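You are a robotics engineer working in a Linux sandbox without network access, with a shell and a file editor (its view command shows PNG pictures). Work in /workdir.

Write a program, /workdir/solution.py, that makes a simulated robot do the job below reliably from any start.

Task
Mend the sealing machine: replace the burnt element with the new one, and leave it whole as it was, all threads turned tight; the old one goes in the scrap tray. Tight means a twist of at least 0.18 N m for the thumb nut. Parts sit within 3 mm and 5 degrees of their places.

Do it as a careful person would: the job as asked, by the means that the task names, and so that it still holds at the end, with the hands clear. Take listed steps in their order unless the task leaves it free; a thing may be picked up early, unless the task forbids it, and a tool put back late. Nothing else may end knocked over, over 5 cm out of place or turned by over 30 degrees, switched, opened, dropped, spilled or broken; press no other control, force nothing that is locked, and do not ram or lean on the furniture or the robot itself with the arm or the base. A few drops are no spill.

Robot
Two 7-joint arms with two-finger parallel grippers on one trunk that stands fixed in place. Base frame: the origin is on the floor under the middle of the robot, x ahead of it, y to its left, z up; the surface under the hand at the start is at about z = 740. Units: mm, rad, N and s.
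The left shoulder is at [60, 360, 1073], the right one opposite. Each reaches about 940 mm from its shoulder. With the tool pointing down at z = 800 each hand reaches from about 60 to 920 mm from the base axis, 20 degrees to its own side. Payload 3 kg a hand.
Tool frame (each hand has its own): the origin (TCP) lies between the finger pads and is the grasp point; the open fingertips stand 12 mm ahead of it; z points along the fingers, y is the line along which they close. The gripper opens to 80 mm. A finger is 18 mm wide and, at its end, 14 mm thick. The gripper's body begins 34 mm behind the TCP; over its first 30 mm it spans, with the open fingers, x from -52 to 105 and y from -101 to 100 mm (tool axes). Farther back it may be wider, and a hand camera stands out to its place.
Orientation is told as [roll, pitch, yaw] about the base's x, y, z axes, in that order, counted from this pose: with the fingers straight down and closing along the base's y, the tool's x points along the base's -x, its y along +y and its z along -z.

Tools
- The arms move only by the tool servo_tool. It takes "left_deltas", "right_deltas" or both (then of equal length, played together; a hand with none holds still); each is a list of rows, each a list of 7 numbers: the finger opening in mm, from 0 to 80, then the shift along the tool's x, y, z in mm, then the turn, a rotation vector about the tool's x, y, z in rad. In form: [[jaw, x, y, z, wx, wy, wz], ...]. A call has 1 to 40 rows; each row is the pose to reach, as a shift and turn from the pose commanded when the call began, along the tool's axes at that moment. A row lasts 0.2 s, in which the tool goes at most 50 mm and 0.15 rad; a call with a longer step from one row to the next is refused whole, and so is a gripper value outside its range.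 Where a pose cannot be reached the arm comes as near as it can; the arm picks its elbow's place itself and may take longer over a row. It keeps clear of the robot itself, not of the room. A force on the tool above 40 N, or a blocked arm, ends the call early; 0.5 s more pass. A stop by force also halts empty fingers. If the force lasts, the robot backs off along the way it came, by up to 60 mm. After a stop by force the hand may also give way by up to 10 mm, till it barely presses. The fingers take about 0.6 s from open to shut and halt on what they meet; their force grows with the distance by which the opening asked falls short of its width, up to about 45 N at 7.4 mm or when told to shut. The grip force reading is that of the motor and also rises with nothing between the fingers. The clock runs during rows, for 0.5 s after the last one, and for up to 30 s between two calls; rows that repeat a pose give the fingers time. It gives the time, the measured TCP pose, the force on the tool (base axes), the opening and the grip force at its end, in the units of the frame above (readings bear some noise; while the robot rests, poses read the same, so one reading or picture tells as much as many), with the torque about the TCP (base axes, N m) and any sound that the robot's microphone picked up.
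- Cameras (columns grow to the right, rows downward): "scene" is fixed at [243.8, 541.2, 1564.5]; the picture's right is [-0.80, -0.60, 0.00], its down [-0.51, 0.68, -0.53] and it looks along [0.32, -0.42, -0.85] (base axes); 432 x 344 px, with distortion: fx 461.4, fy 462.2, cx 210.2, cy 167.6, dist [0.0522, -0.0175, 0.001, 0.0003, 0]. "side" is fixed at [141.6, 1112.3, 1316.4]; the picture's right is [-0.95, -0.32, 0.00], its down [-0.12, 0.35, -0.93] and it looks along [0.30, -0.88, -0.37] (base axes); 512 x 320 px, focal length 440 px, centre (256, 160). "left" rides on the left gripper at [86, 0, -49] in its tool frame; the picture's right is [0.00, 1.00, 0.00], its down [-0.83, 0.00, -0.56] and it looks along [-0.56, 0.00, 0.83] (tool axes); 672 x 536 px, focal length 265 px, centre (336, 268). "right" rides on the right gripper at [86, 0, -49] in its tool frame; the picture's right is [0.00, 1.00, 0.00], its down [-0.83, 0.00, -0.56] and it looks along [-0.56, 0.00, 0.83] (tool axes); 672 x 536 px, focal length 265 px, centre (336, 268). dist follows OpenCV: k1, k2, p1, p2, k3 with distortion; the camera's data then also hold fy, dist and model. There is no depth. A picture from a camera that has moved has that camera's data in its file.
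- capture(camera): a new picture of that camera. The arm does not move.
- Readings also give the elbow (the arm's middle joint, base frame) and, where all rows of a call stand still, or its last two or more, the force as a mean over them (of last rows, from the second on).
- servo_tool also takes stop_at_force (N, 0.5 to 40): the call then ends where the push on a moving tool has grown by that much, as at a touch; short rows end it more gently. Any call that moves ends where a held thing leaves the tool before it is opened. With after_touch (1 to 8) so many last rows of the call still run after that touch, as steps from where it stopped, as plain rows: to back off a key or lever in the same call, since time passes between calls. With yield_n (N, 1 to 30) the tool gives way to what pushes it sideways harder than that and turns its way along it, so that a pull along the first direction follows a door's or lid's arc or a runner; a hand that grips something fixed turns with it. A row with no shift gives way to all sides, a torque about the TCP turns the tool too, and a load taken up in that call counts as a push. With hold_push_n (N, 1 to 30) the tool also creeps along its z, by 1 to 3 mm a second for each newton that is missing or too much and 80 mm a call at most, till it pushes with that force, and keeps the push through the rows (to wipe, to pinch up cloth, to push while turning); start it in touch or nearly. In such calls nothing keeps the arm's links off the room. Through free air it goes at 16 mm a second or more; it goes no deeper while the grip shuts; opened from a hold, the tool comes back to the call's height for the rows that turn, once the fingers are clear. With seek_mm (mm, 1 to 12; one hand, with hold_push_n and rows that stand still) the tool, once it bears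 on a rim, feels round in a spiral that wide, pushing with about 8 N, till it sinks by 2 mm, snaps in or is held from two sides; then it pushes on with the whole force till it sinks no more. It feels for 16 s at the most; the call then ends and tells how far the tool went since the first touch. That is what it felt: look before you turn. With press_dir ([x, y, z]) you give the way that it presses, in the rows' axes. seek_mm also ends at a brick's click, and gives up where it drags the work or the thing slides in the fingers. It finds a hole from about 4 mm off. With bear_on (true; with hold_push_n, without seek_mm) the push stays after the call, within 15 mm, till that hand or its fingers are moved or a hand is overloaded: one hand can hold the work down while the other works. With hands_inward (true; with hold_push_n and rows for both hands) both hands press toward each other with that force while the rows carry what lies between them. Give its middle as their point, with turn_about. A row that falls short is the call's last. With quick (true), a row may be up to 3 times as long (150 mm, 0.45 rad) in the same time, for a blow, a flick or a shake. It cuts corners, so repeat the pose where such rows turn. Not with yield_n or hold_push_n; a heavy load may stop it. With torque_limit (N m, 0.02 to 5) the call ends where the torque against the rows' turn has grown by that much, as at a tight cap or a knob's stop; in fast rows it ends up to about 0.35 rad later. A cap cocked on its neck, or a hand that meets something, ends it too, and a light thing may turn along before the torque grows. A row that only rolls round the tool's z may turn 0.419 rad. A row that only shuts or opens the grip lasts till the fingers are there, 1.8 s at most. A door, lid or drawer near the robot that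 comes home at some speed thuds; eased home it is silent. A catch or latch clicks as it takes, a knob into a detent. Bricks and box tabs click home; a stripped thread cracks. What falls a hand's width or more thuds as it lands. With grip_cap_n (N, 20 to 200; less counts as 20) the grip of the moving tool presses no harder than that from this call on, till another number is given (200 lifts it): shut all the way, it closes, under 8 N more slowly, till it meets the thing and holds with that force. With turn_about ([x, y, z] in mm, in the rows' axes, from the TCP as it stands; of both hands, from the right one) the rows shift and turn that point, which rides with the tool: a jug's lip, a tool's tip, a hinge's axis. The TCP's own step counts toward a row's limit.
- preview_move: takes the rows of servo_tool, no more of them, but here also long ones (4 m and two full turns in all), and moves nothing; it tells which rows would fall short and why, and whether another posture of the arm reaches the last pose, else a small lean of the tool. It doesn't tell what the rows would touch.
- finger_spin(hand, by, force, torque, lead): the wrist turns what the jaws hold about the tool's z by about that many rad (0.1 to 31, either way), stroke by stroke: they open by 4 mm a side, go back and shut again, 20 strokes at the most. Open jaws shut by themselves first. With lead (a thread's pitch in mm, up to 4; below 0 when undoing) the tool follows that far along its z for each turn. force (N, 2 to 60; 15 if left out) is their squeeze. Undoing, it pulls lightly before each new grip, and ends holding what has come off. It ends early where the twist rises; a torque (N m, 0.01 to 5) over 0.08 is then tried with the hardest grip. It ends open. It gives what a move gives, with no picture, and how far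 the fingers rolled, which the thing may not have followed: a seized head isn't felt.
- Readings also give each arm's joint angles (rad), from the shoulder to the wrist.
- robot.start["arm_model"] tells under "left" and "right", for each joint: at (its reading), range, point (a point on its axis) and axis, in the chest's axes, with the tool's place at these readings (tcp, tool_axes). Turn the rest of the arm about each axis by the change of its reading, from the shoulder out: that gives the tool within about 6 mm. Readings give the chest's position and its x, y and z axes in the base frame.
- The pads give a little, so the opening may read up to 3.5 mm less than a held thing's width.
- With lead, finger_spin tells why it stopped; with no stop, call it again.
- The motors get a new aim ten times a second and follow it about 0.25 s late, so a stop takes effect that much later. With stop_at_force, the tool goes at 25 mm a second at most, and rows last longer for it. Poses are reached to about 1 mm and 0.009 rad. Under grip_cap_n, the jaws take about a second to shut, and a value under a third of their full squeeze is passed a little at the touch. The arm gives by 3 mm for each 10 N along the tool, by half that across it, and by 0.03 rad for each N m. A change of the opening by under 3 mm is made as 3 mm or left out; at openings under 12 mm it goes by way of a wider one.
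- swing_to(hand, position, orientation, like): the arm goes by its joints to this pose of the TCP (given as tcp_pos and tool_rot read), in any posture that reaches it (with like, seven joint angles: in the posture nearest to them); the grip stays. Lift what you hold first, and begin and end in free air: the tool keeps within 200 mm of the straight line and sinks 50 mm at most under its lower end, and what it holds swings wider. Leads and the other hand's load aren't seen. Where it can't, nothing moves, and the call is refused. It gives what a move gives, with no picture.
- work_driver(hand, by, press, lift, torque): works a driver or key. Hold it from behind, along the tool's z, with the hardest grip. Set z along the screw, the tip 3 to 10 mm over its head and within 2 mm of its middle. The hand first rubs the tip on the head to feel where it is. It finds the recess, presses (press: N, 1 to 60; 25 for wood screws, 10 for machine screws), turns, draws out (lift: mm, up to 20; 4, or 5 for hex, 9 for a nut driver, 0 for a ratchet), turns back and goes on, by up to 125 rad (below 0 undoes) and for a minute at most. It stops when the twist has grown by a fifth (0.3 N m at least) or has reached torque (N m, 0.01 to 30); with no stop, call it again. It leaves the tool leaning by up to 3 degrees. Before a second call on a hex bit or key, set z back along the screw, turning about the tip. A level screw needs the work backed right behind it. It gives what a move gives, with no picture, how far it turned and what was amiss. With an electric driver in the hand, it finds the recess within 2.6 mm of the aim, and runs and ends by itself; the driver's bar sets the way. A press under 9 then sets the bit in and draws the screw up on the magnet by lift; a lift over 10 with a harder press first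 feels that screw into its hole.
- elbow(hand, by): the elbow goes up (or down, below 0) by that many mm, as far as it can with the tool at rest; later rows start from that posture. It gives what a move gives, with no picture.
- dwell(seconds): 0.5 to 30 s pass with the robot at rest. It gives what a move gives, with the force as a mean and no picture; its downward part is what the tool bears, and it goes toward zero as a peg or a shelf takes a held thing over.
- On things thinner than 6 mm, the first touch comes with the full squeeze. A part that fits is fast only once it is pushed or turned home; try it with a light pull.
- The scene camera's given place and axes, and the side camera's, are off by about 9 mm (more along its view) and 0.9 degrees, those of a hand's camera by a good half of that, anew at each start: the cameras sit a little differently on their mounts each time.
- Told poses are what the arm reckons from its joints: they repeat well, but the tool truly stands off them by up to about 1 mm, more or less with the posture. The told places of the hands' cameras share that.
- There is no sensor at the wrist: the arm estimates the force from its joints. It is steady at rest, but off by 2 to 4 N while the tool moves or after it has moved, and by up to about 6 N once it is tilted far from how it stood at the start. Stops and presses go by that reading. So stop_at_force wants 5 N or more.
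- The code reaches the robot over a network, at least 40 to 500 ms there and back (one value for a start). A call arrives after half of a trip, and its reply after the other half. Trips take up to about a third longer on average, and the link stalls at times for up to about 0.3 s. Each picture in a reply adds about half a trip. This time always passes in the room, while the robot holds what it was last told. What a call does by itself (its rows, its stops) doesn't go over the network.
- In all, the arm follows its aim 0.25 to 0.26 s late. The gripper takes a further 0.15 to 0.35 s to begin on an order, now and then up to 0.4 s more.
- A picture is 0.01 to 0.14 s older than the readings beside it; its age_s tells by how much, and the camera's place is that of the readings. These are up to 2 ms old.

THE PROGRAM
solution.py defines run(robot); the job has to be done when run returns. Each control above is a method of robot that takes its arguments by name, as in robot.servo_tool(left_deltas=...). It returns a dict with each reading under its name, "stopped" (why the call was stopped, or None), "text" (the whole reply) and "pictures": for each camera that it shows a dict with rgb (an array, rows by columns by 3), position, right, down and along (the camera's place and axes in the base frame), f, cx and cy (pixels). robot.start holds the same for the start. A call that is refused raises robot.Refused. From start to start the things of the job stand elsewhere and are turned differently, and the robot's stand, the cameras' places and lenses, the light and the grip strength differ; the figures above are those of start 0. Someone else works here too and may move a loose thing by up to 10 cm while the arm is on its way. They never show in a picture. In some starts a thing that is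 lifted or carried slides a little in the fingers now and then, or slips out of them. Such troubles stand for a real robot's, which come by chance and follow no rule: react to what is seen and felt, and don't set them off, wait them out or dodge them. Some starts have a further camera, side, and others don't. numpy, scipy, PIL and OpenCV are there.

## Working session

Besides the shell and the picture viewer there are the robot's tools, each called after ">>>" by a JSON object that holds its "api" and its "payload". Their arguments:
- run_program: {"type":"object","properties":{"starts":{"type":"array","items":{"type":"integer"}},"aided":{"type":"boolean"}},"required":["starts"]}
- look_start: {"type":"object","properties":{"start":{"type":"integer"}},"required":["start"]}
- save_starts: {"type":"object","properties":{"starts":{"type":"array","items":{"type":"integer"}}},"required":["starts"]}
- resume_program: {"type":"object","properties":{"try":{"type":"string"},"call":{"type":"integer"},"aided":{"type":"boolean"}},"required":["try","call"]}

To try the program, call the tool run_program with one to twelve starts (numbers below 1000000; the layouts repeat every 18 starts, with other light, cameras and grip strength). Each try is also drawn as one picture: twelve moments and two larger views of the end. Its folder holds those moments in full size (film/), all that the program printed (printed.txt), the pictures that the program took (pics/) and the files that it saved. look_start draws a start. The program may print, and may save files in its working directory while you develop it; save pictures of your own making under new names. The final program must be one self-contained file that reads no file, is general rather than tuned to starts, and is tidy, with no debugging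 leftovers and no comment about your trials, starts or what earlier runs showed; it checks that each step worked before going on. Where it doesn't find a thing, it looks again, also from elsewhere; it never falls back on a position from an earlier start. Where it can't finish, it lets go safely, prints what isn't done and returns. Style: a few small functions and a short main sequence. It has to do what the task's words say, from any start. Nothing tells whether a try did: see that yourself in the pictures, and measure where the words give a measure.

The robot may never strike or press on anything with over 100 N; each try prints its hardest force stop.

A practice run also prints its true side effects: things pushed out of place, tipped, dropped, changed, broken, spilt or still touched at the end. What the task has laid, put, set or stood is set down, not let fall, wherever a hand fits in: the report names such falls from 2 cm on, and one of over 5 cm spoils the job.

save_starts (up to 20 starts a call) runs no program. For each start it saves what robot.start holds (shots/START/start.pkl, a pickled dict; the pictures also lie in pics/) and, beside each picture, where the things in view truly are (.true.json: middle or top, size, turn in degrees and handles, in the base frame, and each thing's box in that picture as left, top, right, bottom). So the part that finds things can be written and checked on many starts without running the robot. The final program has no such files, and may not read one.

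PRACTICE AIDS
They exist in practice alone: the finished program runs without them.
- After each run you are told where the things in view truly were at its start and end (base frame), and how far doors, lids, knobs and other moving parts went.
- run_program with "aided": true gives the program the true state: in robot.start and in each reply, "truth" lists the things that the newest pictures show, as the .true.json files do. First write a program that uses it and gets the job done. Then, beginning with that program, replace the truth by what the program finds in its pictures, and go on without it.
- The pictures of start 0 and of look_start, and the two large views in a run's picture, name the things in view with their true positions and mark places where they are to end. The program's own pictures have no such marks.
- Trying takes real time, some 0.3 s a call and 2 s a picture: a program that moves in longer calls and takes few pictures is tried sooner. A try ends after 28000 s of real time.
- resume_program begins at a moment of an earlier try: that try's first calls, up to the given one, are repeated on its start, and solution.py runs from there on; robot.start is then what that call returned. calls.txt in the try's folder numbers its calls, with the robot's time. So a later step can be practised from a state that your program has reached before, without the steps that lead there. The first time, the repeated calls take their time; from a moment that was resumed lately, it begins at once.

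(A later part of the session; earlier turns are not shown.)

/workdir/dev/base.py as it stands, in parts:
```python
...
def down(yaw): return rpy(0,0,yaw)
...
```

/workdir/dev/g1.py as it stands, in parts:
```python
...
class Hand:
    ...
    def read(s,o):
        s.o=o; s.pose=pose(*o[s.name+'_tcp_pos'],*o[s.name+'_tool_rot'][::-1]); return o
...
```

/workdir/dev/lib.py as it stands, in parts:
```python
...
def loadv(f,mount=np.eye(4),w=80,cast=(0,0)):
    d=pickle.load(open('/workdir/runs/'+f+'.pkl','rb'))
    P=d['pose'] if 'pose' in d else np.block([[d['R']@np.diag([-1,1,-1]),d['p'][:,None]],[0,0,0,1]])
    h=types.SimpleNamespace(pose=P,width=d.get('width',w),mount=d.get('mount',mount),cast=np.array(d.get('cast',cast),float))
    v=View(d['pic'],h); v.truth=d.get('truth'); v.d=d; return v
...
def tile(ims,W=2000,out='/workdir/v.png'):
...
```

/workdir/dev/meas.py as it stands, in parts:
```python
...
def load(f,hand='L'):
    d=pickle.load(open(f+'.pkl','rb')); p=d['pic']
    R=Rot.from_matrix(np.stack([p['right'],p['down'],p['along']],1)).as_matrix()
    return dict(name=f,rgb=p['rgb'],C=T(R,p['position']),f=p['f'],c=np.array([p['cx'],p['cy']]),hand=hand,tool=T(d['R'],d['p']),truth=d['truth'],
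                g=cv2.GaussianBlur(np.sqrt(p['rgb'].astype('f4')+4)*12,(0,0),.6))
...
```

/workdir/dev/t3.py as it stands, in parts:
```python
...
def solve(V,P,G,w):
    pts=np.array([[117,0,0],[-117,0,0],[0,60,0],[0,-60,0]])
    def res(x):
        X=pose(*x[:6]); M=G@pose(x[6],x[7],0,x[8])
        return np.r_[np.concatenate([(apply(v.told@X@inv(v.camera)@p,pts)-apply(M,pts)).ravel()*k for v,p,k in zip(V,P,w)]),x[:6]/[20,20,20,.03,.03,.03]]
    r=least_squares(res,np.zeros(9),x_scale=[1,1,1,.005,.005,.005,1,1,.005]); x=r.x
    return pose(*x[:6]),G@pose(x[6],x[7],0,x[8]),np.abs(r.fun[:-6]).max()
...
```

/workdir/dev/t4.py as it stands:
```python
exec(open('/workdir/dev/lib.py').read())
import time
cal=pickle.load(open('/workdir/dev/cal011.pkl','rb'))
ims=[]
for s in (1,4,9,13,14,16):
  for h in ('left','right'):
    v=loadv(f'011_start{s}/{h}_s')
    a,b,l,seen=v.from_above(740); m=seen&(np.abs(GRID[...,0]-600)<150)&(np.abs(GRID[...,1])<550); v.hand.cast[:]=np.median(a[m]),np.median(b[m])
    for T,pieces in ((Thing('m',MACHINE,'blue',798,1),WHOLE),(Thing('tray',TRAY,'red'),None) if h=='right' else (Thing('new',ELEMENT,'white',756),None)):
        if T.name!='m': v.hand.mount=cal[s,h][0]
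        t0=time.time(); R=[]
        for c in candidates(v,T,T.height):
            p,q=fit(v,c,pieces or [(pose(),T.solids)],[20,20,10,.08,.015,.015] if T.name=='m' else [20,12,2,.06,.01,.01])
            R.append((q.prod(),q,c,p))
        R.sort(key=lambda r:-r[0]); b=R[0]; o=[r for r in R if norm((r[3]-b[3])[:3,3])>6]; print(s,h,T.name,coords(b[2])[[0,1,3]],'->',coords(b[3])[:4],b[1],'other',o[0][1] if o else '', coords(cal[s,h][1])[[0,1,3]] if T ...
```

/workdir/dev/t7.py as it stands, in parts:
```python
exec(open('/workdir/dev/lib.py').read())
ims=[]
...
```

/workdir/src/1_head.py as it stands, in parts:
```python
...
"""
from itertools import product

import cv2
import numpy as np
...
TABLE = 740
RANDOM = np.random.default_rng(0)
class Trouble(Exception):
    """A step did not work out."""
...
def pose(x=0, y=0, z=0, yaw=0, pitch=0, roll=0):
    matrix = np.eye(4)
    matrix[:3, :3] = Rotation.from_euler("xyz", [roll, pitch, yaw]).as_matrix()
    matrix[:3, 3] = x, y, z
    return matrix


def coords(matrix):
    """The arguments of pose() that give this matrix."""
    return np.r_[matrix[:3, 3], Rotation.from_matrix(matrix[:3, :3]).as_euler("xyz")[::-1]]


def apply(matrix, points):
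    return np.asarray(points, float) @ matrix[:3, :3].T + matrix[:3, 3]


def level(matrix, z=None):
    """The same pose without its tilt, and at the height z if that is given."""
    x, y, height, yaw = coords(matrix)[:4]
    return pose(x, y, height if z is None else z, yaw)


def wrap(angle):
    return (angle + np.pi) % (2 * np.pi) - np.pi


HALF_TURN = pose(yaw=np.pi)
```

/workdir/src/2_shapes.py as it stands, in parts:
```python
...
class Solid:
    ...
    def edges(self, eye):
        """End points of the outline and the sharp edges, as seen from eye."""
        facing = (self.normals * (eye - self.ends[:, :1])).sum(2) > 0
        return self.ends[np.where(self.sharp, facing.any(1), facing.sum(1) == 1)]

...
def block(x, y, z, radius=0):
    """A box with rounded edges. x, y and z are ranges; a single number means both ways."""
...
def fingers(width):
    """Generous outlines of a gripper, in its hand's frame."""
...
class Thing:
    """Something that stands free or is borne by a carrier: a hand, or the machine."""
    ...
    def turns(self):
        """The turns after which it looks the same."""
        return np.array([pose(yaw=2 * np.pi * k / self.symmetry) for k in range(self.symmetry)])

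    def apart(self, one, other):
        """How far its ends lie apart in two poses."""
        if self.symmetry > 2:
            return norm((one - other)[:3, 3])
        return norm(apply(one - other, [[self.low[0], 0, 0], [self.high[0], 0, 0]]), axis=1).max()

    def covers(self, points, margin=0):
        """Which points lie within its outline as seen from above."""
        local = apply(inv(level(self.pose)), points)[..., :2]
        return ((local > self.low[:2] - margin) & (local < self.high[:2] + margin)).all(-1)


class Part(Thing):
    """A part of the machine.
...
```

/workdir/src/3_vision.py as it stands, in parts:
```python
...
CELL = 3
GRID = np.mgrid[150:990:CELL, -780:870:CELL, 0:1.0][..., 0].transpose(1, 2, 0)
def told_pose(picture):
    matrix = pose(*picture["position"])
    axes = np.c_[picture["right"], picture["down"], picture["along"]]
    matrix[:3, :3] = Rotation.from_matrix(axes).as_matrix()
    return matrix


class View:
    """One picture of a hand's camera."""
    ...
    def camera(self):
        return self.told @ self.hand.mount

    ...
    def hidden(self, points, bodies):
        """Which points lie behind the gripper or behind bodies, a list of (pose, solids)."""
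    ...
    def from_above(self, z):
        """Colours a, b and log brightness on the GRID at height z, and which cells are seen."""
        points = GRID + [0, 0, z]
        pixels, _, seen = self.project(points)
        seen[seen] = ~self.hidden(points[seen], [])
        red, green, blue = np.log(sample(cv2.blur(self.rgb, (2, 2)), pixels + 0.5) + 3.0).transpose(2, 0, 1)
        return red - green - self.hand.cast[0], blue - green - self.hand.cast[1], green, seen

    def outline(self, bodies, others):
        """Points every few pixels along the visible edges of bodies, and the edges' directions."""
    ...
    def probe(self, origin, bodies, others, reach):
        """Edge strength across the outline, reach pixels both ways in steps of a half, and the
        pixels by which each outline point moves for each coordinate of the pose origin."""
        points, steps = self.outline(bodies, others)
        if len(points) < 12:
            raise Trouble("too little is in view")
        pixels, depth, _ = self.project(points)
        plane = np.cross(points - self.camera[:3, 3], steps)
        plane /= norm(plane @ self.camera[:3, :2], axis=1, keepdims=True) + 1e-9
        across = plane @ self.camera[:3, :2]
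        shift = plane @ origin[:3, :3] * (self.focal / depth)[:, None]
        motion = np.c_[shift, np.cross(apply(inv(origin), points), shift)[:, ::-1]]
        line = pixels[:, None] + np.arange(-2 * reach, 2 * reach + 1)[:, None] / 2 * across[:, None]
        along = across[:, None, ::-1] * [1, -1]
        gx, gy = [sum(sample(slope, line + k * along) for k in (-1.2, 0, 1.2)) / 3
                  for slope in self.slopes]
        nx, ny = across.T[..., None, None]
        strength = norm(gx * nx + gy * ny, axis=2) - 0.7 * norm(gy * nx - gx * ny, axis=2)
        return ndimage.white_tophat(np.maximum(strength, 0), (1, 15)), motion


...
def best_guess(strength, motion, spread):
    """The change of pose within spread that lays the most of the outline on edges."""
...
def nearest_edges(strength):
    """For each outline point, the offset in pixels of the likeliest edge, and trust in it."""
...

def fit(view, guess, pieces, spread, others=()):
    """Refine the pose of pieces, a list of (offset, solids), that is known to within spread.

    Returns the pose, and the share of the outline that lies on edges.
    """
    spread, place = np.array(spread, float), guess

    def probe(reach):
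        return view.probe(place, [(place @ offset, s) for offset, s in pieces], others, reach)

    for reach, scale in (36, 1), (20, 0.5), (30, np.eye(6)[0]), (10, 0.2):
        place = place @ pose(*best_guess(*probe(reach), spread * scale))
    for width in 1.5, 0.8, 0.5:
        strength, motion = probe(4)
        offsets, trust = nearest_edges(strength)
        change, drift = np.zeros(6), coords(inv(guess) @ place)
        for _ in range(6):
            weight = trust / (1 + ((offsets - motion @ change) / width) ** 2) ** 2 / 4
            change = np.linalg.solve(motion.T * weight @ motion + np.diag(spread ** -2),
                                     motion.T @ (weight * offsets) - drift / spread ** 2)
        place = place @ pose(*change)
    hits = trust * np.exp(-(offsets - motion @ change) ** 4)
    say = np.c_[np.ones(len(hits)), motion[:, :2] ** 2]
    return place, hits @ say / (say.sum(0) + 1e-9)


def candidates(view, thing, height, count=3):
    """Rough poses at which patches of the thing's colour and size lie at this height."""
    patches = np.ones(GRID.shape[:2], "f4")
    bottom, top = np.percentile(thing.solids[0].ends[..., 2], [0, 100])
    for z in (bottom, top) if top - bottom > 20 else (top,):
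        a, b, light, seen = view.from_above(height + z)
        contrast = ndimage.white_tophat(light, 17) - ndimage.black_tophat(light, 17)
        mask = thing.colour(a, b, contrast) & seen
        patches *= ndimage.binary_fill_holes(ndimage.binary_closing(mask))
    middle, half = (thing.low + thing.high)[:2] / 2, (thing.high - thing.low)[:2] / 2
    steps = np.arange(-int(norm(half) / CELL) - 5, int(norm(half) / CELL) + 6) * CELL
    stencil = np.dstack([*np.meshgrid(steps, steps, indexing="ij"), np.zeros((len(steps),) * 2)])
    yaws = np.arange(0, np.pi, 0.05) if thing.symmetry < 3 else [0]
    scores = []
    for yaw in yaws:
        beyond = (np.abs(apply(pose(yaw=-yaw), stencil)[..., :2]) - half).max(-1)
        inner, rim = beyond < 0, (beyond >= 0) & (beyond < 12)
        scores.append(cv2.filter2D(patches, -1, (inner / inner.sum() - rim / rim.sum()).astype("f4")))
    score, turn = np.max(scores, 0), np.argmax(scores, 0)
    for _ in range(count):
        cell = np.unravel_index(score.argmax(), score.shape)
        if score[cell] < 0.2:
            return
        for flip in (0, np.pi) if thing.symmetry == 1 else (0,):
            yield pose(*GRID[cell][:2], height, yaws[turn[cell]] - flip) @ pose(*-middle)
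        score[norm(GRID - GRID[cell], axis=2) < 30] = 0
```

View /workdir/v.png

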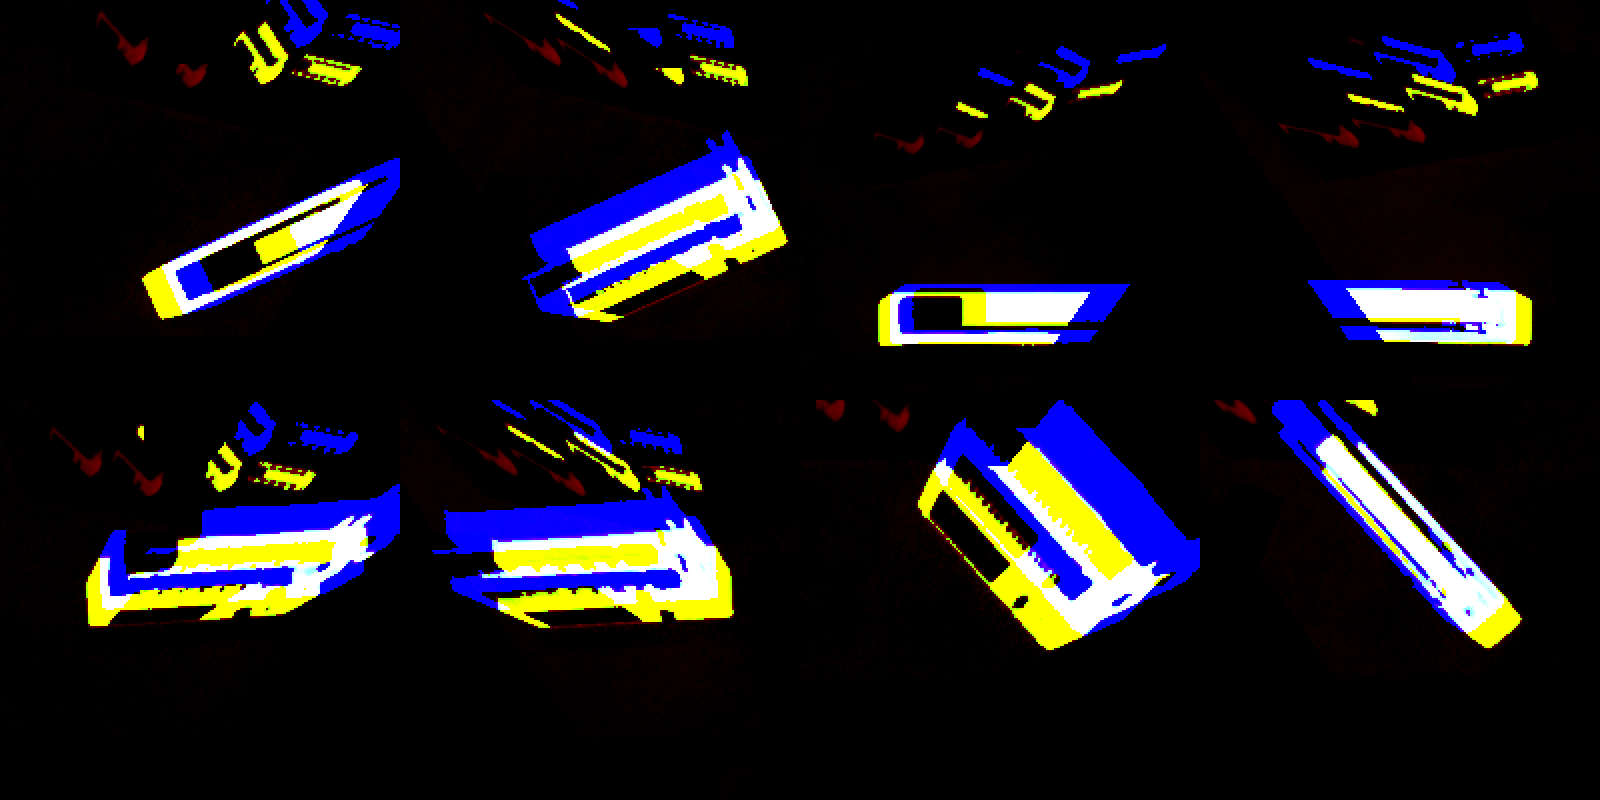

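```bash
cd /workdir; python3 - <<'E'
s=open('src/3_vision.py').read()
old=s[s.index('    patches = np.ones(GRID'):s.index('    steps = np.arange(-int(norm(half)')]
new='''    middle, half = (thing.low + thing.high)[:2] / 2, (thing.high - thing.low)[:2] / 2
    patches = np.ones(GRID.shape[:2], "f4")
    bottom, top = np.percentile(thing.solids[0].ends[..., 2], [0, 100])
    for z in (bottom, top) if top - bottom > 20 else (top,):
        a, b, light, seen = view.from_above(height + z)
        contrast = ndimage.white_tophat(light, 17) - ndimage.black_tophat(light, 17)
        mask = ndimage.binary_closing(thing.colour(a, b, contrast) & seen, iterations=int(half[1] / 5))
        patches *= ndimage.binary_fill_holes(mask)
'''
s=s.replace(old,new)
open('src/3_vision.py','w').write(s)
E
python3 dev/t4.py | grep -v tray
```

```text
1 left m [447.94 -26.91  -1.14] -> [461.06 -57.46 802.75  -1.15] [0.81 0.69 0.83] other [0.83 0.53 0.9 ] [464.13 -59.98  -1.15]
1 left new [528.  234.    3.1] -> [508.   233.26 756.01   3.08] [0.79 0.69 0.83] other [0.62 0.26 0.7 ] 
1 right m [465.05 -18.34  -1.09] -> [455.86 -59.26 805.09  -1.15] [0.71 0.79 0.7 ] other [0.45 0.2  0.47] [463.36 -60.2   -1.15]
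4 left m [670.94  65.06  -2.34] -> [673.16  64.82 798.69  -2.34] [0.7  0.78 0.68] other [0.5  0.28 0.53] [666.81  64.26  -2.32]
4 left new [687.  366.    2.8] -> [671.27 372.11 755.89   2.78] [0.74 0.91 0.7 ] other [0.52 0.47 0.51] 
4 right m [676.94  65.06  -2.34] -> [674.2   63.75 804.22  -2.33] [0.67 0.41 0.72] other [0.53 0.29 0.62] [667.93  65.26  -2.32]
9 left m [362.62  70.8   -1.54] -> [363.68  43.06 786.26  -1.57] [0.77 0.65 0.79] other [0.67 0.3  0.69] [360.32  40.52  -1.58]
9 left new [378.   351.     2.85] -> [391.84 346.35 756.13   2.84] [0.9  0.78 0.94] other [0.33 0.18 0.36] 
9 right m [366.61 -16.21  -1.59] -> [366.16  -6.27 794.07  -1.59] [0.62 0.14 0.65] other [0.58 0.12 0.62] [360.57  40.68  -1.57]
13 left m [532.33  31.68  -0.99] -> [534.16  27.64 791.12  -0.99] [0.75 0.75 0.73] other [0.64 0.38 0.67] [536.06  26.12  -0.99]
13 left new [570.  324.    0.2] -> [554.57 320.61 755.88   0.19] [0.89 0.81 0.9 ] other [0.53 0.05 0.65] 
13 right m [535.33  22.68  -0.99] -> [530.73  23.82 804.72  -1.01] [0.62 0.63 0.62] other [0.45 0.25 0.47] [535.74  24.76  -0.99]
14 left m [595.63 -16.25  -1.49] -> [574.59  -2.68 800.58  -1.51] [0.43 0.19 0.46] other [0.32 0.26 0.33] [573.17  32.93  -1.51]
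14 left new [543.   354.     0.25] -> [552.86 356.11 756.     0.26] [0.93 0.84 0.94] other [0.5  0.24 0.57] 
14 right m [595.63  40.75  -1.49] -> [568.9   36.53 801.69  -1.51] [0.64 0.63 0.66] other [0.45 0.28 0.47] [574.    33.57  -1.51]
16 left m [659.92 -39.57  -2.69] -> [654.26 -14.47 788.45  -2.61] [0.32 0.29 0.32] other [0.27 0.32 0.27] [645.37  12.76  -2.41]
16 left new [666.   336.     2.85] -> [649.16 342.77 755.91   2.83] [0.76 0.67 0.77] other [0.46 0.1  0.55] 
16 right m [623.62  -1.65  -2.39] -> [645.55  16.79 802.82  -2.41] [0.63 0.5  0.63] other [0.55 0.27 0.58] [644.82  12.7   -2.41]
```

```bash
cd /workdir; cat > src/4_hand.py <<'E'


# ---------------------------------------------------------------- hands

CARRY = 900
TO_TOOL = np.array([-1, 1, -1, -1, 1, -1])
STROKE = 1.2


class Hand:
    """One arm with its gripper and camera.

    mount is the camera's true pose against its told one, cast the table's colour in it.
    """

    def __init__(self, robot, name, side):
        self.robot, self.name, self.side = robot, name, side
        self.home, self.front = pose(386, 340 * side, 1110), pose(430, 25 + 275 * side, CARRY)
        self.jaw, self.mount, self.cast = 80, np.eye(4), np.zeros(2)
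        self.read(robot.start)
        self.bracket = inv(self.pose) @ told_pose(robot.start["pictures"][name])

    def read(self, reply):
        self.pose = pose(*reply[self.name + "_tcp_pos"], *reply[self.name + "_tool_rot"][::-1])
        self.width = reply[self.name + "_width"]
        self.torque = reply[self.name + "_wrist_torque"][2]

    def look(self):
        picture = self.robot.capture(camera=self.name)["pictures"][self.name]
        self.pose = told_pose(picture) @ inv(self.bracket)
        return View(picture, self)

    def posture(self, poses):
        """Distance from the shoulder, the yaw that suits the wrist best, and the turn from that."""
        x, y = poses[..., 0, 3] - 60, poses[..., 1, 3] - 360 * self.side
        easy = np.arctan2(y, x) - self.side * np.pi / 4
        return np.hypot(x, y), easy, wrap(np.arctan2(poses[..., 1, 0], poses[..., 0, 0]) - easy)

    def slack(self, poses):
        """How far, roughly in mm, poses lie within the arm's range."""
        reach, _, turn = self.posture(poses)
        return np.minimum(240 - np.abs(reach - 540), 100 * (2.75 - np.abs(turn)))

    def unwound(self, place):
        """The coordinates of a pose, with the yaw as the wrist has to count it."""
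        values, (_, easy, turn) = coords(place), self.posture(place)
        values[3] = easy + np.clip(turn, -2.8, 2.8)
        return values

    def play(self, steps, jaws=None, **options):
        """Go through poses that are counted from the present one. Tells why it stopped, if so."""
        jaws = jaws or [self.jaw] * len(steps)
        shifts = [np.r_[s[:3, 3], Rotation.from_matrix(s[:3, :3]).as_rotvec()] for s in steps]
        options[self.name + "_deltas"] = np.c_[jaws, shifts * TO_TOOL].tolist()
        reply = self.robot.servo_tool(**options)
        self.jaw = jaws[-1]
        self.read(reply)
        return reply["stopped"]

    def move(self, goal, pace=45, **stops):
        """Go straight to goal, by pace mm a row. Only a move with stops may end short of it."""
        start, end = self.unwound(self.pose), self.unwound(goal)
        count = int(min(37, max(norm((end - start)[:3]) / pace, norm((end - start)[3:]) / 0.135))) + 1
        path = [*np.linspace(start, end, count + 1)[1:], end, end]
        stopped = self.play([inv(self.pose) @ pose(*values) for values in path], **stops)
        if not stops and (stopped or norm((self.pose - goal)[:3, 3]) > 15):
            raise Trouble(f"the {self.name} hand did not get through")

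    def rise(self, by, pace=15, **stops):
        self.move(pose(z=by) @ self.pose, pace, **stops)

    def travel(self, goal):
        """Go to a goal in free air. Low ways that are long or turn much lead by the front."""
        if self.pose[2, 3] < CARRY - 15:
            self.rise(CARRY - self.pose[2, 3])
        start, end = self.unwound(self.pose), self.unwound(goal)
        if norm((end - start)[:2]) > 160 or abs(end[3] - start[3]) > 0.7:
            for values in start, end:
                if values[2] < 1000:
                    self.move(self.front @ pose(yaw=values[3]))
        self.move(goal)

    def settle(self, goal, span):
        """Correct place and yaw, till points span mm ahead and behind lie as close as they can."""
        for tolerance in np.arange(0.35, 1.3, 0.08):
            x, y, _, yaw = coords(inv(level(self.pose)) @ level(goal))[:4]
            if np.hypot(x, abs(y) + abs(yaw) * span) < tolerance:
                return
            self.move(level(self.pose) @ pose(x, y, 0, yaw) @ inv(level(self.pose)) @ self.pose)

    def grip(self, opening, squeeze=200):
        self.play([np.eye(4)] * 2, [opening] * 2, grip_cap_n=squeeze)

    def twirl(self, strokes, sense, opening):
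        """Turn a nut, anticlockwise for a sense of 1. The hand begins and ends at a stroke's end."""
        stroke = [pose(yaw=-sense * STROKE * k / 3) for k in (0, 1, 2, 3, 3, 2, 1, 0)]
        for done in range(0, strokes, 5):
            count = min(5, strokes - done)
            if self.play(stroke * count, ([opening] * 4 + [0] * 4) * count, grip_cap_n=200):
                raise Trouble("the fingers were stopped at the nut")
            if self.width < opening - 14:
                raise Trouble("the nut is not between the fingers")
E
cat > src/5_table.py <<'E'


# ---------------------------------------------------------------- the table

def table_colour(view):
    a, b, _, seen = view.from_above(TABLE)
    middle = seen & (np.abs(GRID[..., :2] - [600, 0]) < [150, 550]).all(-1)
    return view.hand.cast + [np.median(a[middle]), np.median(b[middle])]


def clearance(blocked, poses, low, high):
    """For each pose, how far a rectangle in its frame keeps from the blocked cells of the GRID."""
    distance = ndimage.distance_transform_edt(~blocked) - ndimage.distance_transform_edt(blocked)
    sides = [np.linspace(low[k], high[k], int((high[k] - low[k]) / 12) + 2) for k in (0, 1)]
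    points = poses[:, :2] @ np.array(list(product(*sides, [0], [1]))).T
    cells = (points.transpose(1, 0, 2) - GRID[0, 0, :2, None, None]) / CELL
    return CELL * ndimage.map_coordinates(distance, cells, order=0).min(1)


class Chart:
    """Where a view shows the table bare, and where it shows something unknown standing."""

    def __init__(self, view, things):
        a, b, light, seen = view.from_above(TABLE)
        tint = np.hypot(cv2.blur(a, (3, 3)), cv2.blur(b, (3, 3)))
        plain = seen & (tint < 0.08) & (ndimage.gaussian_gradient_magnitude(light, 1) < 0.04)
        areas, _ = ndimage.label(ndimage.binary_opening(plain, iterations=2))
        self.bare = areas == np.bincount(areas[areas > 0]).argmax()
        self.things = [thing for thing in things if not isinstance(thing.carrier, Hand)]
        boxes = [(t.pose, [block(*np.c_[t.low - 25, t.high + 25])]) for t in self.things]
        known = seen & view.hidden((GRID + [0, 0, TABLE]).reshape(-1, 3), boxes).reshape(seen.shape)
        edge = np.percentile(GRID[self.bare][:, 0], 0.5)
        unknown = ~self.bare & ~known & (GRID[..., 0] > edge + 20)
        self.unknown = ndimage.binary_opening(unknown, iterations=3)

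    def room(self, hand, poses):
        """How much room the gripper and its camera have in each of these poses."""
        tall = self.unknown.copy()
        for thing in self.things:
            if thing.pose[2, 3] + thing.high[2] > poses[0, 2, 3] + 29:
                tall |= thing.covers(GRID)
        return np.minimum.reduce([clearance(tall, poses, (-33, -101), (52, 101)),
                                  clearance(tall, poses, (-105, -25), (-33, 25)), hand.slack(poses)])

    def free_place(self, part):
        """A pose on the bare table at which part can be laid down and picked up again."""
        hand, taken = part.hand, ~self.bare
        for thing in self.things:
            taken |= thing.covers(GRID) & (thing is not part)
        draws = RANDOM.uniform([250, 120, TABLE, -np.pi], [820, 760, TABLE, np.pi], (6000, 4))
        places = np.array([pose(*draw) for draw in draws * [1, hand.side, 1, 1]])
        room = np.minimum(clearance(taken, places, part.low, part.high) - 15,
                          self.room(hand, places @ part.grip))
        if room.max() < 5:
            raise Trouble(f"there is no room for the {part.name}")
        way = norm((places - hand.front)[:, :2, 3], axis=1)
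        return places[(np.minimum(room, 35) - 0.04 * way - 3 * np.abs(hand.posture(places)[2])).argmax()]
E
cat > src/6_job.py <<'E'


# ---------------------------------------------------------------- the job

BED = 798
THREAD = 6
TIGHT = 0.25
SEEN, SURE = 0.45, 0.6
ROUGHLY = [20, 20, 10, 0.08, 0.015, 0.015]
CLOSELY = [3, 3, 0.5, 0.02, 0.003, 0.003]
PERCHED = [4, 4, 6, 0.03, 0.06, 0.02]
IN_HAND = [8, 1, 5, 0.01, 0.1, 0.01]


def persist(action, *arguments, tries=5):
    """Call action, and again when it meets with trouble."""
    for left in reversed(range(tries)):
        try:
            return action(*arguments)
        except Trouble as trouble:
            if not left:
                raise
            print(f"Trying again: {trouble}.")


class Bench:
    """The two hands, and all that is known of the things before them."""

    def __init__(self, robot):
        self.hands = left, right = Hand(robot, "left", 1), Hand(robot, "right", -1)
        self.machine = Thing("machine", MACHINE, "blue", BED, symmetry=1)
        self.tray = Thing("scrap tray", TRAY, "red")
        self.rest = Thing("spares rest", [block(110, 25, (0, 16))], "orange")
        self.arm = Part("press arm", ARM, "blue and black", right, pose(z=13, yaw=np.pi), 30,
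                        pose(-5, 0, 25), 32, symmetry=1)
        self.nuts = [Part("thumb nut", NUT, "brass", hand, pose(x, 0, 5 + THREAD, yaw), 10,
                          pose(z=14.5), 24.6, symmetry=8)
                     for hand, x, yaw in ((right, 117, np.pi), (left, -117, 0))]
        self.frame = Part("clamp frame", FRAME, "steel", left, pose(z=2), 19, pose(-28, 0, 14), 47.6)
        self.cover = Part("tape cover", COVER, "orange", left, pose(), 12, pose(z=16), 20.7, 20)
        self.old = Part("burnt element", ELEMENT, "dark", right, HALF_TURN, 14, pose(z=14.5), 13.3, 20)
        self.new = Part("new element", ELEMENT, "white", left, pose(), 14, pose(-12, 0, 14.5), 13.3, 20,
                        height=TABLE + 16)
        self.parts = [self.arm, *self.nuts, self.frame, self.cover, self.old, self.new]
        for part in self.parts[:-1]:
            part.carrier, part.offset = self.machine, part.seat @ pose(z=-THREAD * (part in self.nuts))
        self.chart = None

    def known(self):
        return [t for t in (self.machine, self.tray, self.rest, *self.parts) if t.offset is not None]

    def pieces(self, thing):
        """Offsets and solids of thing and of the parts that it bears."""
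        return [(np.eye(4), thing.solids)] + [(p.offset, p.solids) for p in self.parts if p.carrier is thing]

    # ------------------------------------------------------------ finding things

    def spot(self, view, thing):
        """Look for a free-standing thing where it was, and then all over the picture."""
        held = [(part.pose, part.solids) for part in self.parts if part.carrier is view.hand]
        spread = np.array(ROUGHLY) * ([1, 1, 1, 1, 1, 1] if thing is self.machine else [1, 0.6, 0.2, 1, 1, 1])

        def refit(guess):
            return fit(view, guess, self.pieces(thing), spread, held)

        best = (None, 0) if thing.offset is None else refit(thing.pose)
        if best[1] < SURE:
            best = max([best, *map(refit, candidates(view, thing, thing.height))], key=itemgetter(1))
        if best[1] < SEEN:
            return False
        place = level(best[0], BED) if thing is self.machine else best[0]
        before = place if thing.offset is None else thing.pose
        thing.put(max(place @ thing.turns(), key=lambda turned: turned[:, 0] @ before[:, 0]))
        return True

    def refine(self, view, thing, spread):
        """Measure a thing's pose where it is known to within spread."""
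        others = [(t.pose, t.solids) for t in self.known() if t is not thing]
        place, quality = fit(view, thing.pose, [(np.eye(4), thing.solids)], spread, others)
        if quality < SEEN:
            raise Trouble(f"the {thing.name} is not where it was")
        thing.put(level(place, BED) if thing is self.machine else place, thing.carrier)

    def search(self, hand, thing):
        """Look for thing from high up, from one place after another."""
        lookouts = [hand.home, pose(386, 120 * hand.side, 1110), pose(560, 300 * hand.side, 1080),
                    pose(520, 120 * hand.side, 1080, -0.6 * hand.side)]
        for lookout in lookouts[1:] + lookouts[:1] if thing is self.machine else lookouts:
            hand.travel(lookout)
            view = hand.look()
            if self.spot(view, thing):
                return view
        raise Trouble(f"the {thing.name} is not to be seen")

    def locate(self, hand, thing, stand):
        """Find thing from close by. stand is where the hand looks from, in the thing's frame."""
        for _ in range(4):
            expected = thing.pose
            hand.travel(level(expected @ stand, CARRY))
            view = hand.look()
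            if not self.spot(view, thing):
                self.search(hand, thing)
            elif thing.apart(expected, thing.pose) < 25:
                self.refine(view, thing, CLOSELY if thing is self.machine else PERCHED)
                return view
        raise Trouble(f"the {thing.name} is not seen clearly")

    def calibrate(self, hand):
        """Find how the camera truly sits, from views of the machine from opposite sides."""
        machine, marks = self.machine, [[117, 0, 0], [-117, 0, 0], [0, 60, 0], [0, -60, 0]]
        views = [self.search(hand, machine)]
        for yaw in np.pi / 2, -np.pi / 2:
            hand.move(machine.pose @ pose(z=127, yaw=yaw))
            views.append(hand.look())
            if not self.spot(views[-1], machine):
                raise Trouble("the machine is not where it was")

        def mismatch(values):
            mount, place = pose(*values[:6]), machine.pose @ pose(*values[6:8], 0, values[8])
            gaps = [weight * apply(view.told @ mount @ sight - place, marks).ravel()
                    for view, sight, weight in zip(views, sights, (0.3, 1, 1))]
            return np.r_[np.concatenate(gaps), values[:6] / [20, 20, 20, 0.03, 0.03, 0.03]]

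        for spread in ROUGHLY, [2, 2, 2, 0.01, 0.005, 0.005]:
            sights = [inv(v.camera) @ fit(v, machine.pose, self.pieces(machine), spread)[0] for v in views]
            result = least_squares(mismatch, np.zeros(9), x_scale="jac")
            hand.mount = pose(*result.x[:6])
            machine.put(machine.pose @ pose(*result.x[6:8], 0, result.x[8]))
        if np.abs(result.fun[:-6]).max() > 1.5:
            hand.mount = np.eye(4)
            raise Trouble("the views of the machine do not agree")

    def survey(self):
        self.withdraw()
        for hand, thing in zip(self.hands, (self.new, self.tray)):
            hand.cast = table_colour(hand.look())
            persist(self.calibrate, hand)
            self.search(hand, thing)
            hand.travel(hand.home)
        self.rest.put(level(self.new.pose, TABLE))

    # ------------------------------------------------------------ handling parts

    def withdraw(self):
        for hand in self.hands:
            if norm(hand.pose - hand.home) > 10:
                hand.travel(hand.home)
            if hand.jaw < 80:
                hand.grip(80)

    def measure(self, view, part):
        """Measure a part's pose, after that of the machine if it sits on it."""
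        if part.carrier is self.machine:
            self.refine(view, self.machine, CLOSELY)
        self.refine(view, part, PERCHED)

    def grasp_pose(self, part):
        """The hand's pose on a part. A nut is always gripped at the height of its thread's end."""
        grasp = part.pose @ part.grip
        if part.carrier is self.machine:
            return level(grasp, max(grasp[2, 3], BED + (part.seat @ part.grip)[2, 3]))
        return level(grasp)

    def check_hold(self, part, view=None):
        """Make sure that part is in the fingers, and measure how it lies in them."""
        hand = part.hand
        view = view or hand.look()
        if abs(hand.width - part.width) > 4:
            part.put(level(part.pose, TABLE))
            raise Trouble(f"the {part.name} is not in the fingers")
        self.refine(view, part, IN_HAND)

    def reach_for(self, part):
        """Bring the open fingers round a part."""
        hand, stand = part.hand, part.grip @ pose(40 * (part in self.nuts))
        if part.carrier is self.machine:
            self.refine(self.locate(hand, self.machine, part.seat @ stand), part, PERCHED)
        else:
            places = part.pose @ part.turns()
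            room = np.minimum(self.chart.room(hand, places @ part.grip), 20)
            part.put(places[(room + 15 * (np.arange(len(room)) == 0)).argmax()])
            self.locate(hand, part, stand)
        grasp = self.grasp_pose(part)
        hand.jaw = part.width + 20
        hand.move(level(grasp, max(grasp[2, 3] + 40, CARRY - 20)))
        hand.move(pose(z=38) @ grasp, 20)
        hand.move(grasp, 4, stop_at_force=8)
        self.measure(hand.look(), part)
        if norm((hand.pose - self.grasp_pose(part))[:3, 3]) > 4:
            raise Trouble(f"the fingers did not get round the {part.name}")
        hand.settle(self.grasp_pose(part), 40)

    def take(self, part):
        hand = part.hand
        self.reach_for(part)
        if part in self.nuts and part.carrier is self.machine:
            self.unscrew(part)
        else:
            hand.grip(0, part.squeeze)
        if abs(hand.width - part.width) > 4:
            hand.grip(part.width + 20)
            raise Trouble(f"the fingers missed the {part.name}")
        part.put(hand.pose @ inv(part.grip), hand)
        hand.rise(part.entry, 2)
        hand.rise(CARRY - hand.pose[2, 3])
        self.check_hold(part)

    def lower(self, part, place, carrier=None):
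        """Set part down from just above place, and let go of it once it is there."""
        hand = part.hand
        hand.settle(place @ inv(part.offset), part.high[0])
        hand.rise((place - part.pose)[2, 3] - 4, 1, stop_at_force=6)
        if (part.pose - place)[2, 3] > 2.5:
            hand.rise(part.entry, 4)
            raise Trouble(f"the {part.name} does not go down")
        hand.grip(part.width + 10, part.squeeze)
        part.put(place, carrier)

    def lay(self, part, place):
        hand = part.hand
        hand.travel(level(place @ inv(part.offset), CARRY))
        self.check_hold(part)
        hand.move(pose(z=12) @ place @ inv(part.offset), 15)
        self.lower(part, place)
        hand.rise(CARRY - hand.pose[2, 3])
        self.measure(hand.look(), part)

    def unscrew(self, nut):
        """Turn a nut till a light pull lifts it. It stays in the fingers."""
        hand, opening = nut.hand, nut.width + 10
        start = self.grasp_pose(nut) @ pose(yaw=STROKE / 2)
        strokes = int((nut.seat - nut.offset)[2, 3] * 2 * np.pi / STROKE) + 2
        hand.grip(opening)
        for _ in range(6):
            hand.move(start)
            hand.settle(start, 0)
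            hand.twirl(strokes, 1, opening)
            before = hand.pose
            hand.rise(3, 1, stop_at_force=12)
            if (hand.pose - before)[2, 3] > 1.6:
                return
            hand.grip(opening)
            strokes = 4
        raise Trouble("a thumb nut does not come off")

    def tighten(self, nut):
        """Run a nut down. The twist is the torque in the grip less that with the fingers open."""
        hand, opening = nut.hand, nut.width + 10
        middle = self.grasp_pose(nut)
        strokes = int((nut.offset[2, 3] - 5) * 2 * np.pi / STROKE) - 4
        hand.grip(opening)
        hand.move(middle @ pose(yaw=-STROKE / 2))
        hand.settle(middle @ pose(yaw=-STROKE / 2), 0)
        hand.twirl(strokes, -1, opening)
        hand.grip(opening)
        for _ in range(30):
            hand.move(middle @ pose(yaw=0.35))
            hand.grip(0)
            hand.move(hand.pose @ pose(yaw=-0.7), torque_limit=0.35)
            gripping = hand.torque
            hand.grip(opening)
            if gripping - hand.torque > TIGHT:
                nut.offset = nut.seat @ pose(z=-THREAD)
                return
        raise Trouble("a thumb nut does not get tight")

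    # ------------------------------------------------------------ the steps

    def prepare(self, hand):
        """Clear the bench of both hands and chart the table on this hand's side."""
        self.withdraw()
        self.chart = Chart(hand.look(), self.known())

    def park(self, part):
        if part.carrier is not part.hand:
            self.prepare(part.hand)
            self.take(part)
        self.lay(part, self.chart.free_place(part))

    def scrap(self, part):
        hand, spots = part.hand, np.array([t @ pose(x, 0, 4) for x in (0, 12, -12) for t in self.tray.turns()])

        def room(grip):
            return np.minimum(self.chart.room(hand, self.tray.pose @ spots @ grip), 30)

        if part.carrier is not hand:
            self.prepare(hand)
            part.grip = max((pose(x, 0, 14.5) for x in (0, 30, -30, 65)), key=lambda grip: room(grip).max())
            self.take(part)
        self.locate(hand, self.tray, spots[room(part.grip).argmax()] @ pose(part.grip[0, 3], 60))
        self.lay(part, level(self.tray.pose, TABLE) @ spots[room(part.grip).argmax()])

    def refit(self, part):
        hand, machine = part.hand, self.machine
        if part.carrier is not hand:
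            self.prepare(hand)
            self.take(part)
        self.check_hold(part, self.locate(hand, machine, pose(y=-60) @ part.seat @ part.grip))
        hand.move(level(machine.pose @ part.seat @ inv(part.offset), CARRY))
        hand.move(machine.pose @ pose(z=part.entry) @ part.seat @ inv(part.offset), 10)
        view = hand.look()
        self.check_hold(part, view)
        self.refine(view, machine, CLOSELY)
        self.lower(part, machine.pose @ part.seat, machine)
        if part in self.nuts:
            self.tighten(part)
        expected = part.offset
        hand.rise(40)
        self.measure(hand.look(), part)
        if part.apart(expected, part.offset) > 2.5:
            raise Trouble(f"the {part.name} does not sit right")


def run(robot):
    bench = Bench(robot)
    fittings = [bench.arm, *bench.nuts, bench.frame, bench.cover]
    steps = [(bench.park, part) for part in fittings] + [(bench.scrap, bench.old)]
    steps += [(bench.refit, part) for part in [bench.new, *fittings[::-1]]]
    try:
        bench.survey()
        while steps:
            persist(*steps[0])
            steps.pop(0)
    except (Trouble, robot.Refused) as trouble:
        print(f"Stopped: {trouble}. Not done:", ", ".join(f"{s.__name__} the {p.name}" for s, p in steps))
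    bench.withdraw()
E
python3 - <<'E'
s=open('/workdir/src/1_head.py').read().replace("from itertools import product\n","from itertools import product\nfrom operator import itemgetter\n")
open('/workdir/src/1_head.py','w').write(s)
s=open('/workdir/src/3_vision.py').read()
s=s.replace('''    say = np.c_[np.ones(len(hits)), motion[:, :2] ** 2]
    return place, hits @ say / (say.sum(0) + 1e-9)
''','''    shares = hits @ motion[:, :2] ** 2 / (motion[:, :2] ** 2).sum(0)
    return place, np.sqrt(shares.prod())
''')
s=s.replace('''        if len(points) < 12:
            raise Trouble("too little is in view")
''','''        if len(points) < 12:
            raise Trouble("too little is in view")
''')
open('/workdir/src/3_vision.py','w').write(s)
E
grep -n "too little" -B6 -A3 src/3_vision.py | head -30
```

```text
69-
70-    def probe(self, origin, bodies, others, reach):
71-        """Edge strength across the outline, reach pixels both ways in steps of a half, and the
72-        pixels by which each outline point moves for each coordinate of the pose origin."""
73-        points, steps = self.outline(bodies, others)
74-        if len(points) < 12:
75:            raise Trouble("too little is in view")
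76-        pixels, depth, _ = self.project(points)
77-        plane = np.cross(points - self.camera[:3, 3], steps)
78-        plane /= norm(plane @ self.camera[:3, :2], axis=1, keepdims=True) + 1e-9
```

```bash
cd /workdir; ls runs/011_start4 runs/011_start4/pics; head -c 600 runs/011_start4/calls.txt; df -h /workdir | tail -1; python3 - <<'E'
s=open('/workdir/src/3_vision.py').read()
old=s[s.index('def fit('):s.index('def candidates(')]
new='''def fit(view, guess, pieces, spread, others=()):
    """Refine the pose of pieces, a list of (offset, solids), that is known to within spread.

    Returns the pose, and the share of the outline that lies on edges.
    """
    spread, place = np.array(spread, float), guess
    for reach, scale in (36, 1), (20, 0.5), (30, np.eye(6)[0]), (10, 0.2), (4, 1.5), (4, 0.8), (4, 0.5):
        points, steps = view.outline([(place @ offset, solids) for offset, solids in pieces], others)
        if len(points) < 12:
            return guess, 0
        strength, motion = view.probe(place, points, steps, reach)
        if reach > 4:
            change = best_guess(strength, motion, spread * scale)
        else:
            change, hits = adjustment(strength, motion, spread, coords(inv(guess) @ place), scale)
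        place = place @ pose(*change)
    shares = hits @ motion[:, :2] ** 2 / (motion[:, :2] ** 2).sum(0)
    return place, np.sqrt(shares.prod())


'''
adj='''def adjustment(strength, motion, spread, drift, width):
    """The small change of pose that lays the outline on the edges within about width pixels, and
    how well each point then lies on one. drift is the change that was made before."""
    offsets, trust = nearest_edges(strength)
    change = np.zeros(6)
    for _ in range(6):
        weight = trust / (1 + ((offsets - motion @ change) / width) ** 2) ** 2 / 4
        change = np.linalg.solve(motion.T * weight @ motion + np.diag(spread ** -2),
                                 motion.T @ (weight * offsets) - drift / spread ** 2)
    return change, trust * np.exp(-(offsets - motion @ change) ** 4)


'''
s=s.replace(old,adj+new)
s=s.replace("def probe(self, origin, bodies, others, reach):","def probe(self, origin, points, steps, reach):")
s=s.replace('''        points, steps = self.outline(bodies, others)
        if len(points) < 12:
            raise Trouble("too little is in view")
''','')
open('/workdir/src/3_vision.py','w').write(s)
E
cat > dev/patch.py <<'E'


# ---- development logging
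import pickle, time, traceback
np.set_printoptions(suppress=True, precision=2, linewidth=200)
_S = np.array([1, 1, 1, 1e3, 1e3, 1e3]); _st = dict(n=0, calls=0, t=0, bench=None)
def _log(*a):
    with open('log.txt', 'a') as f: print(*a, file=f)
def _c(m): return ' '.join(f'{v:.1f}' for v in coords(m)[:3]) + ' | ' + ' '.join(f'{v:.0f}' for v in coords(m)[3:] * 1e3)
class _Robot:
    def __init__(s, r): s.r, s.start, s.Refused = r, r.start, r.Refused
    def servo_tool(s, **k):
        o = s.r.servo_tool(**k); _st['calls'] += 1; _st['t'] = o['time']; h = 'left' if 'left_deltas' in k else 'right'
        x = [l for l in o['text'].split('\n') if not l.startswith(('left', 'right', 'chest', 'time'))]
        _log(f"  c{_st['calls']} t{o['time']:.0f} {h[0]} n{len(k[h+'_deltas'])}", {a: b for a, b in k.items() if 'deltas' not in a} or '', o[h+'_tcp_pos'], o[h+'_tool_rot'][::-1], 'w', o[h+'_width'], 'F', o[h+'_force'], 'Tz', o[h+'_wrist_torque'][2], ('X ' + ' '.join(x)[:200]) if ''.join(x) else '')
        return o
    def capture(s, **k):
        o = s.r.capture(**k); _st['calls'] += 1; _st['truth'] = o.get('truth'); return o
_look = Hand.look
def look(self):
    v = _look(self); _st['n'] += 1; v.n = _st['n']; b = _st['bench']
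    pic = dict(rgb=cv2.imencode('.png', v.rgb)[1], f=v.focal, cx=v.centre[0], cy=v.centre[1], position=v.told[:3, 3], right=v.told[:3, 0], down=v.told[:3, 1], along=v.told[:3, 2])
    pickle.dump(dict(pic=pic, pose=self.pose, width=self.width, mount=self.mount, cast=self.cast, truth=_st['truth'], hand=self.name, state=_state(b)), open(f'v{v.n}.pkl', 'wb'))
    _log(f"LOOK v{v.n} c{_st['calls']} {self.name}", _c(self.pose)); return v
Hand.look = look
def _all(b): return [b.machine, b.tray, b.rest, *b.parts]
def _state(b):
    return dict(things=[(None if t.carrier is None else t.carrier.name, None if t.offset is None else t.offset.tolist()) for t in _all(b)], grip=b.old.grip.tolist(),
                hands=[(h.mount.tolist(), list(map(float, h.cast)), h.bracket.tolist(), float(h.jaw)) for h in b.hands])
_fit = fit
def fit(view, guess, pieces, spread, others=()):
    p, q = _fit(view, guess, pieces, spread, others)
    name = [t.name for t in _all(_st['bench']) if t.solids is pieces[0][1]][-1]
    _log(f"   FIT v{view.n} {name} s{spread[0]:.0f} q{q:.2f} at", _c(p), ' d', _c(inv(guess) @ p)); return p, q
def _traced(name):
    f = getattr(Bench, name)
    def g(self, *a):
        _st['bench'] = self
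        _log(f"== {name} {getattr(a[0], 'name', '') if a else ''} c{_st['calls']} t{_st['t']:.0f} cpu{time.process_time():.0f}")
        if name in ('park', 'scrap', 'refit'): pickle.dump(_state(self), open(f"s{_st['calls']}.pkl", 'wb'))
        try: return f(self, *a)
        except Trouble as e: _log('!! TROUBLE', name, e); raise
        finally:
            if a and isinstance(a[0], Part) and a[0].offset is not None and name != 'tighten': _log('   ->', name, getattr(a[0].carrier, 'name', None), _c(a[0].offset))
    g.__name__ = name; setattr(Bench, name, g)
for _n in 'survey calibrate park scrap refit take tighten'.split(): _traced(_n)
_run = run
def run(robot):
    try: _run(_Robot(robot))
    except Exception: _log(traceback.format_exc()); raise
    _log('END', _st['t'], _st['calls'], time.process_time())
E
cat > dev/build.sh <<'E'
cd /workdir; cat src/[1-6]_*.py > solution.py; [ "$1" = clean ] || cat dev/patch.py >> solution.py; python3 -c "import solution" 
E
sh dev/build.sh; python3 -m pyflakes solution.py 2>&1 | head
cat > dev/t8.py <<'E'
exec(open('/workdir/dev/lib.py').read())
import time
cal=pickle.load(open('/workdir/dev/cal011.pkl','rb'))
def fake():
    d={}
    for h in ('left','right'): d.update({h+'_tcp_pos':[400,0,1000],h+'_tool_rot':[0,0,0],h+'_width':80,h+'_wrist_torque':[0,0,0]})
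    d['pictures']={h:dict(position=[0,0,0],right=[1,0,0],down=[0,1,0],along=[0,0,1]) for h in ('left','right')}
    return types.SimpleNamespace(start=d)
ims=[]
for s in (1,4,9,13,14,16):
    b=Bench(fake()); b.machine.put(cal[s,'left'][1]); V={}
    for H,T in zip(b.hands,(b.new,b.tray)):
        v=loadv(f'011_start{s}/{H.name}_s'); v.hand=H; H.mount=cal[s,H.name][0]; H.cast=table_colour(v); V[H.name]=v; print(b.spot(v,T),end=' ')
    b.rest.put(level(b.new.pose,TABLE))
    for p in [b.arm,*b.nuts,b.frame,b.cover]:
        t0=time.time(); c=Chart(V[p.hand.name],b.known()); p.put(c.free_place(p)); print(p.name[:5],coords(p.pose)[[0,1,3]],c.room(p.hand,np.array([p.pose@p.grip])),end=' ')
    im=np.zeros(GRID.shape,np.uint8)
    for k,H in enumerate(b.hands):
        c=Chart(V[H.name],b.known()); m=GRID[...,1]*H.side>0; im[m&c.bare]=(90,90,90); im[m&c.unknown]=(0,0,160)
    for t in b.known(): im[t.covers(GRID)]=(255,200,0)
    spots=np.array([t @ pose(x, 0, 4) for x in (0, 12, -12) for t in b.tray.turns()])
    print([c.room(H,b.tray.pose@spots@pose(g,0,14.5)).max().round() for g in (0,30,-30,65)],round(time.time()-t0,1))
    ims.append(im[::-1,::-1])
tile(ims,W=1700)
E
python3 dev/t8.py
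```

```text
runs/011_start4:
calls.txt
film
film.png
left_c0.pkl
left_c1.pkl
left_c2.pkl
left_s.pkl
log.txt
pics
printed.txt
right_c0.pkl
right_c1.pkl
right_c2.pkl
right_s.pkl
solution.py

runs/011_start4/pics:
000_left.json
000_left.png
000_right.json
000_right.png
000_scene.json
000_scene.png
000_side.json
000_side.png
003_left.json
003_left.png
004_right.json
004_right.png
007_left.json
007_left.png
009_left.json
009_left.png
012_left.json
012_left.png
022_right.json
022_right.png
025_right.json
025_right.png
027_right.json
027_right.png
1 1.5 s servo_tool
2 4.0 s servo_tool
3 4.2 s capture
4 4.6 s capture
5 7.7 s servo_tool
6 7.9 s capture
7 11.3 s servo_tool
8 11.6 s capture
9 14.8 s servo_tool
10 15.1 s capture
11 16.2 s servo_tool
12 17.1 s servo_tool
13 18.1 s servo_tool
14 19.0 s servo_tool
15 20.0 s servo_tool
16 26.4 s servo_tool
17 29.7 s servo_tool
18 29.9 s capture
19 34.0 s servo_tool
20 34.2 s capture
21 37.5 s servo_tool
22 37.8 s capture
23 39.0 s servo_tool
24 40.0 s servo_tool
25 40.9 s servo_tool
26 41.9 s servo_tool
27 42.8 s servo_tool
28 47.2 s servo_tool
/dev/vda        252G  1.9G   80G   3% /
python3.13: No module named pyflakes
True True press [ 631.5  -483.08   -0.02] [45.] thumb [ 381.32 -201.31    0.09] [12.37] thumb [417.02 340.31  -0.91] [57.56] clamp [452.19 528.08  -1.71] [29.55] tape  [595.61 122.81  -2.91] [49.66] [np.float64(-19.0), np.float64(-7.0), np.float64(-15.0), np.float64(15.0)] 2.0
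True True press [ 646.22 -386.28    2.96] [42.] thumb [ 766.43 -127.29    0.48] [24.74] thumb [532.96 276.54  -0.92] [136.03] clamp [523.65 627.29   1.66] [48.] tape  [567.41 198.6   -2.98] [25.81] [np.float64(85.0), np.float64(108.0), np.float64(79.0), np.float64(100.0)] 1.7
True True press [ 597.   -389.19    0.18] [39.] thumb [ 508.54 -126.01    1.53] [9.] thumb [396.1  470.7    0.07] [39.] clamp [782.86 397.52  -0.06] [36.5] tape  [332.66 594.51  -1.65] [45.] [np.float64(9.0), np.float64(39.0), np.float64(21.0), np.float64(73.0)] 1.8
True True press [ 678.92 -375.9     0.36] [51.] thumb [ 412.28 -382.73   -0.08] [42.] thumb [421.8  394.19  -0.28] [63.41] clamp [416.08 612.66   1.58] [59.77] tape  [592.55 213.58  -0.1 ] [21.63] [np.float64(57.0), np.float64(67.0), np.float64(65.0), np.float64(73.0)] 1.9
True True press [ 617.32 -393.37    0.07] [36.] thumb [ 408.64 -121.29   -0.26] [51.] thumb [420.62 239.29  -1.1 ] [52.39] clamp [438.82 556.91   1.55] [39.] tape  [801.39 383.38  -1.08] [21.21] [np.float64(18.0), np.float64(48.0), np.float64(30.0), np.float64(67.0)] 2.0
True True press [ 811.04 -386.36    0.31] [33.21] thumb [ 498.82 -424.77   -1.59] [33.] thumb [520.71 263.86  -0.55] [150.63] clamp [545.08 595.81  -1.71] [33.] tape  [573.62 191.65   0.34] [27.66] [np.float64(40.0), np.float64(56.0), np.float64(36.0), np.float64(74.0)] 2.0
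```

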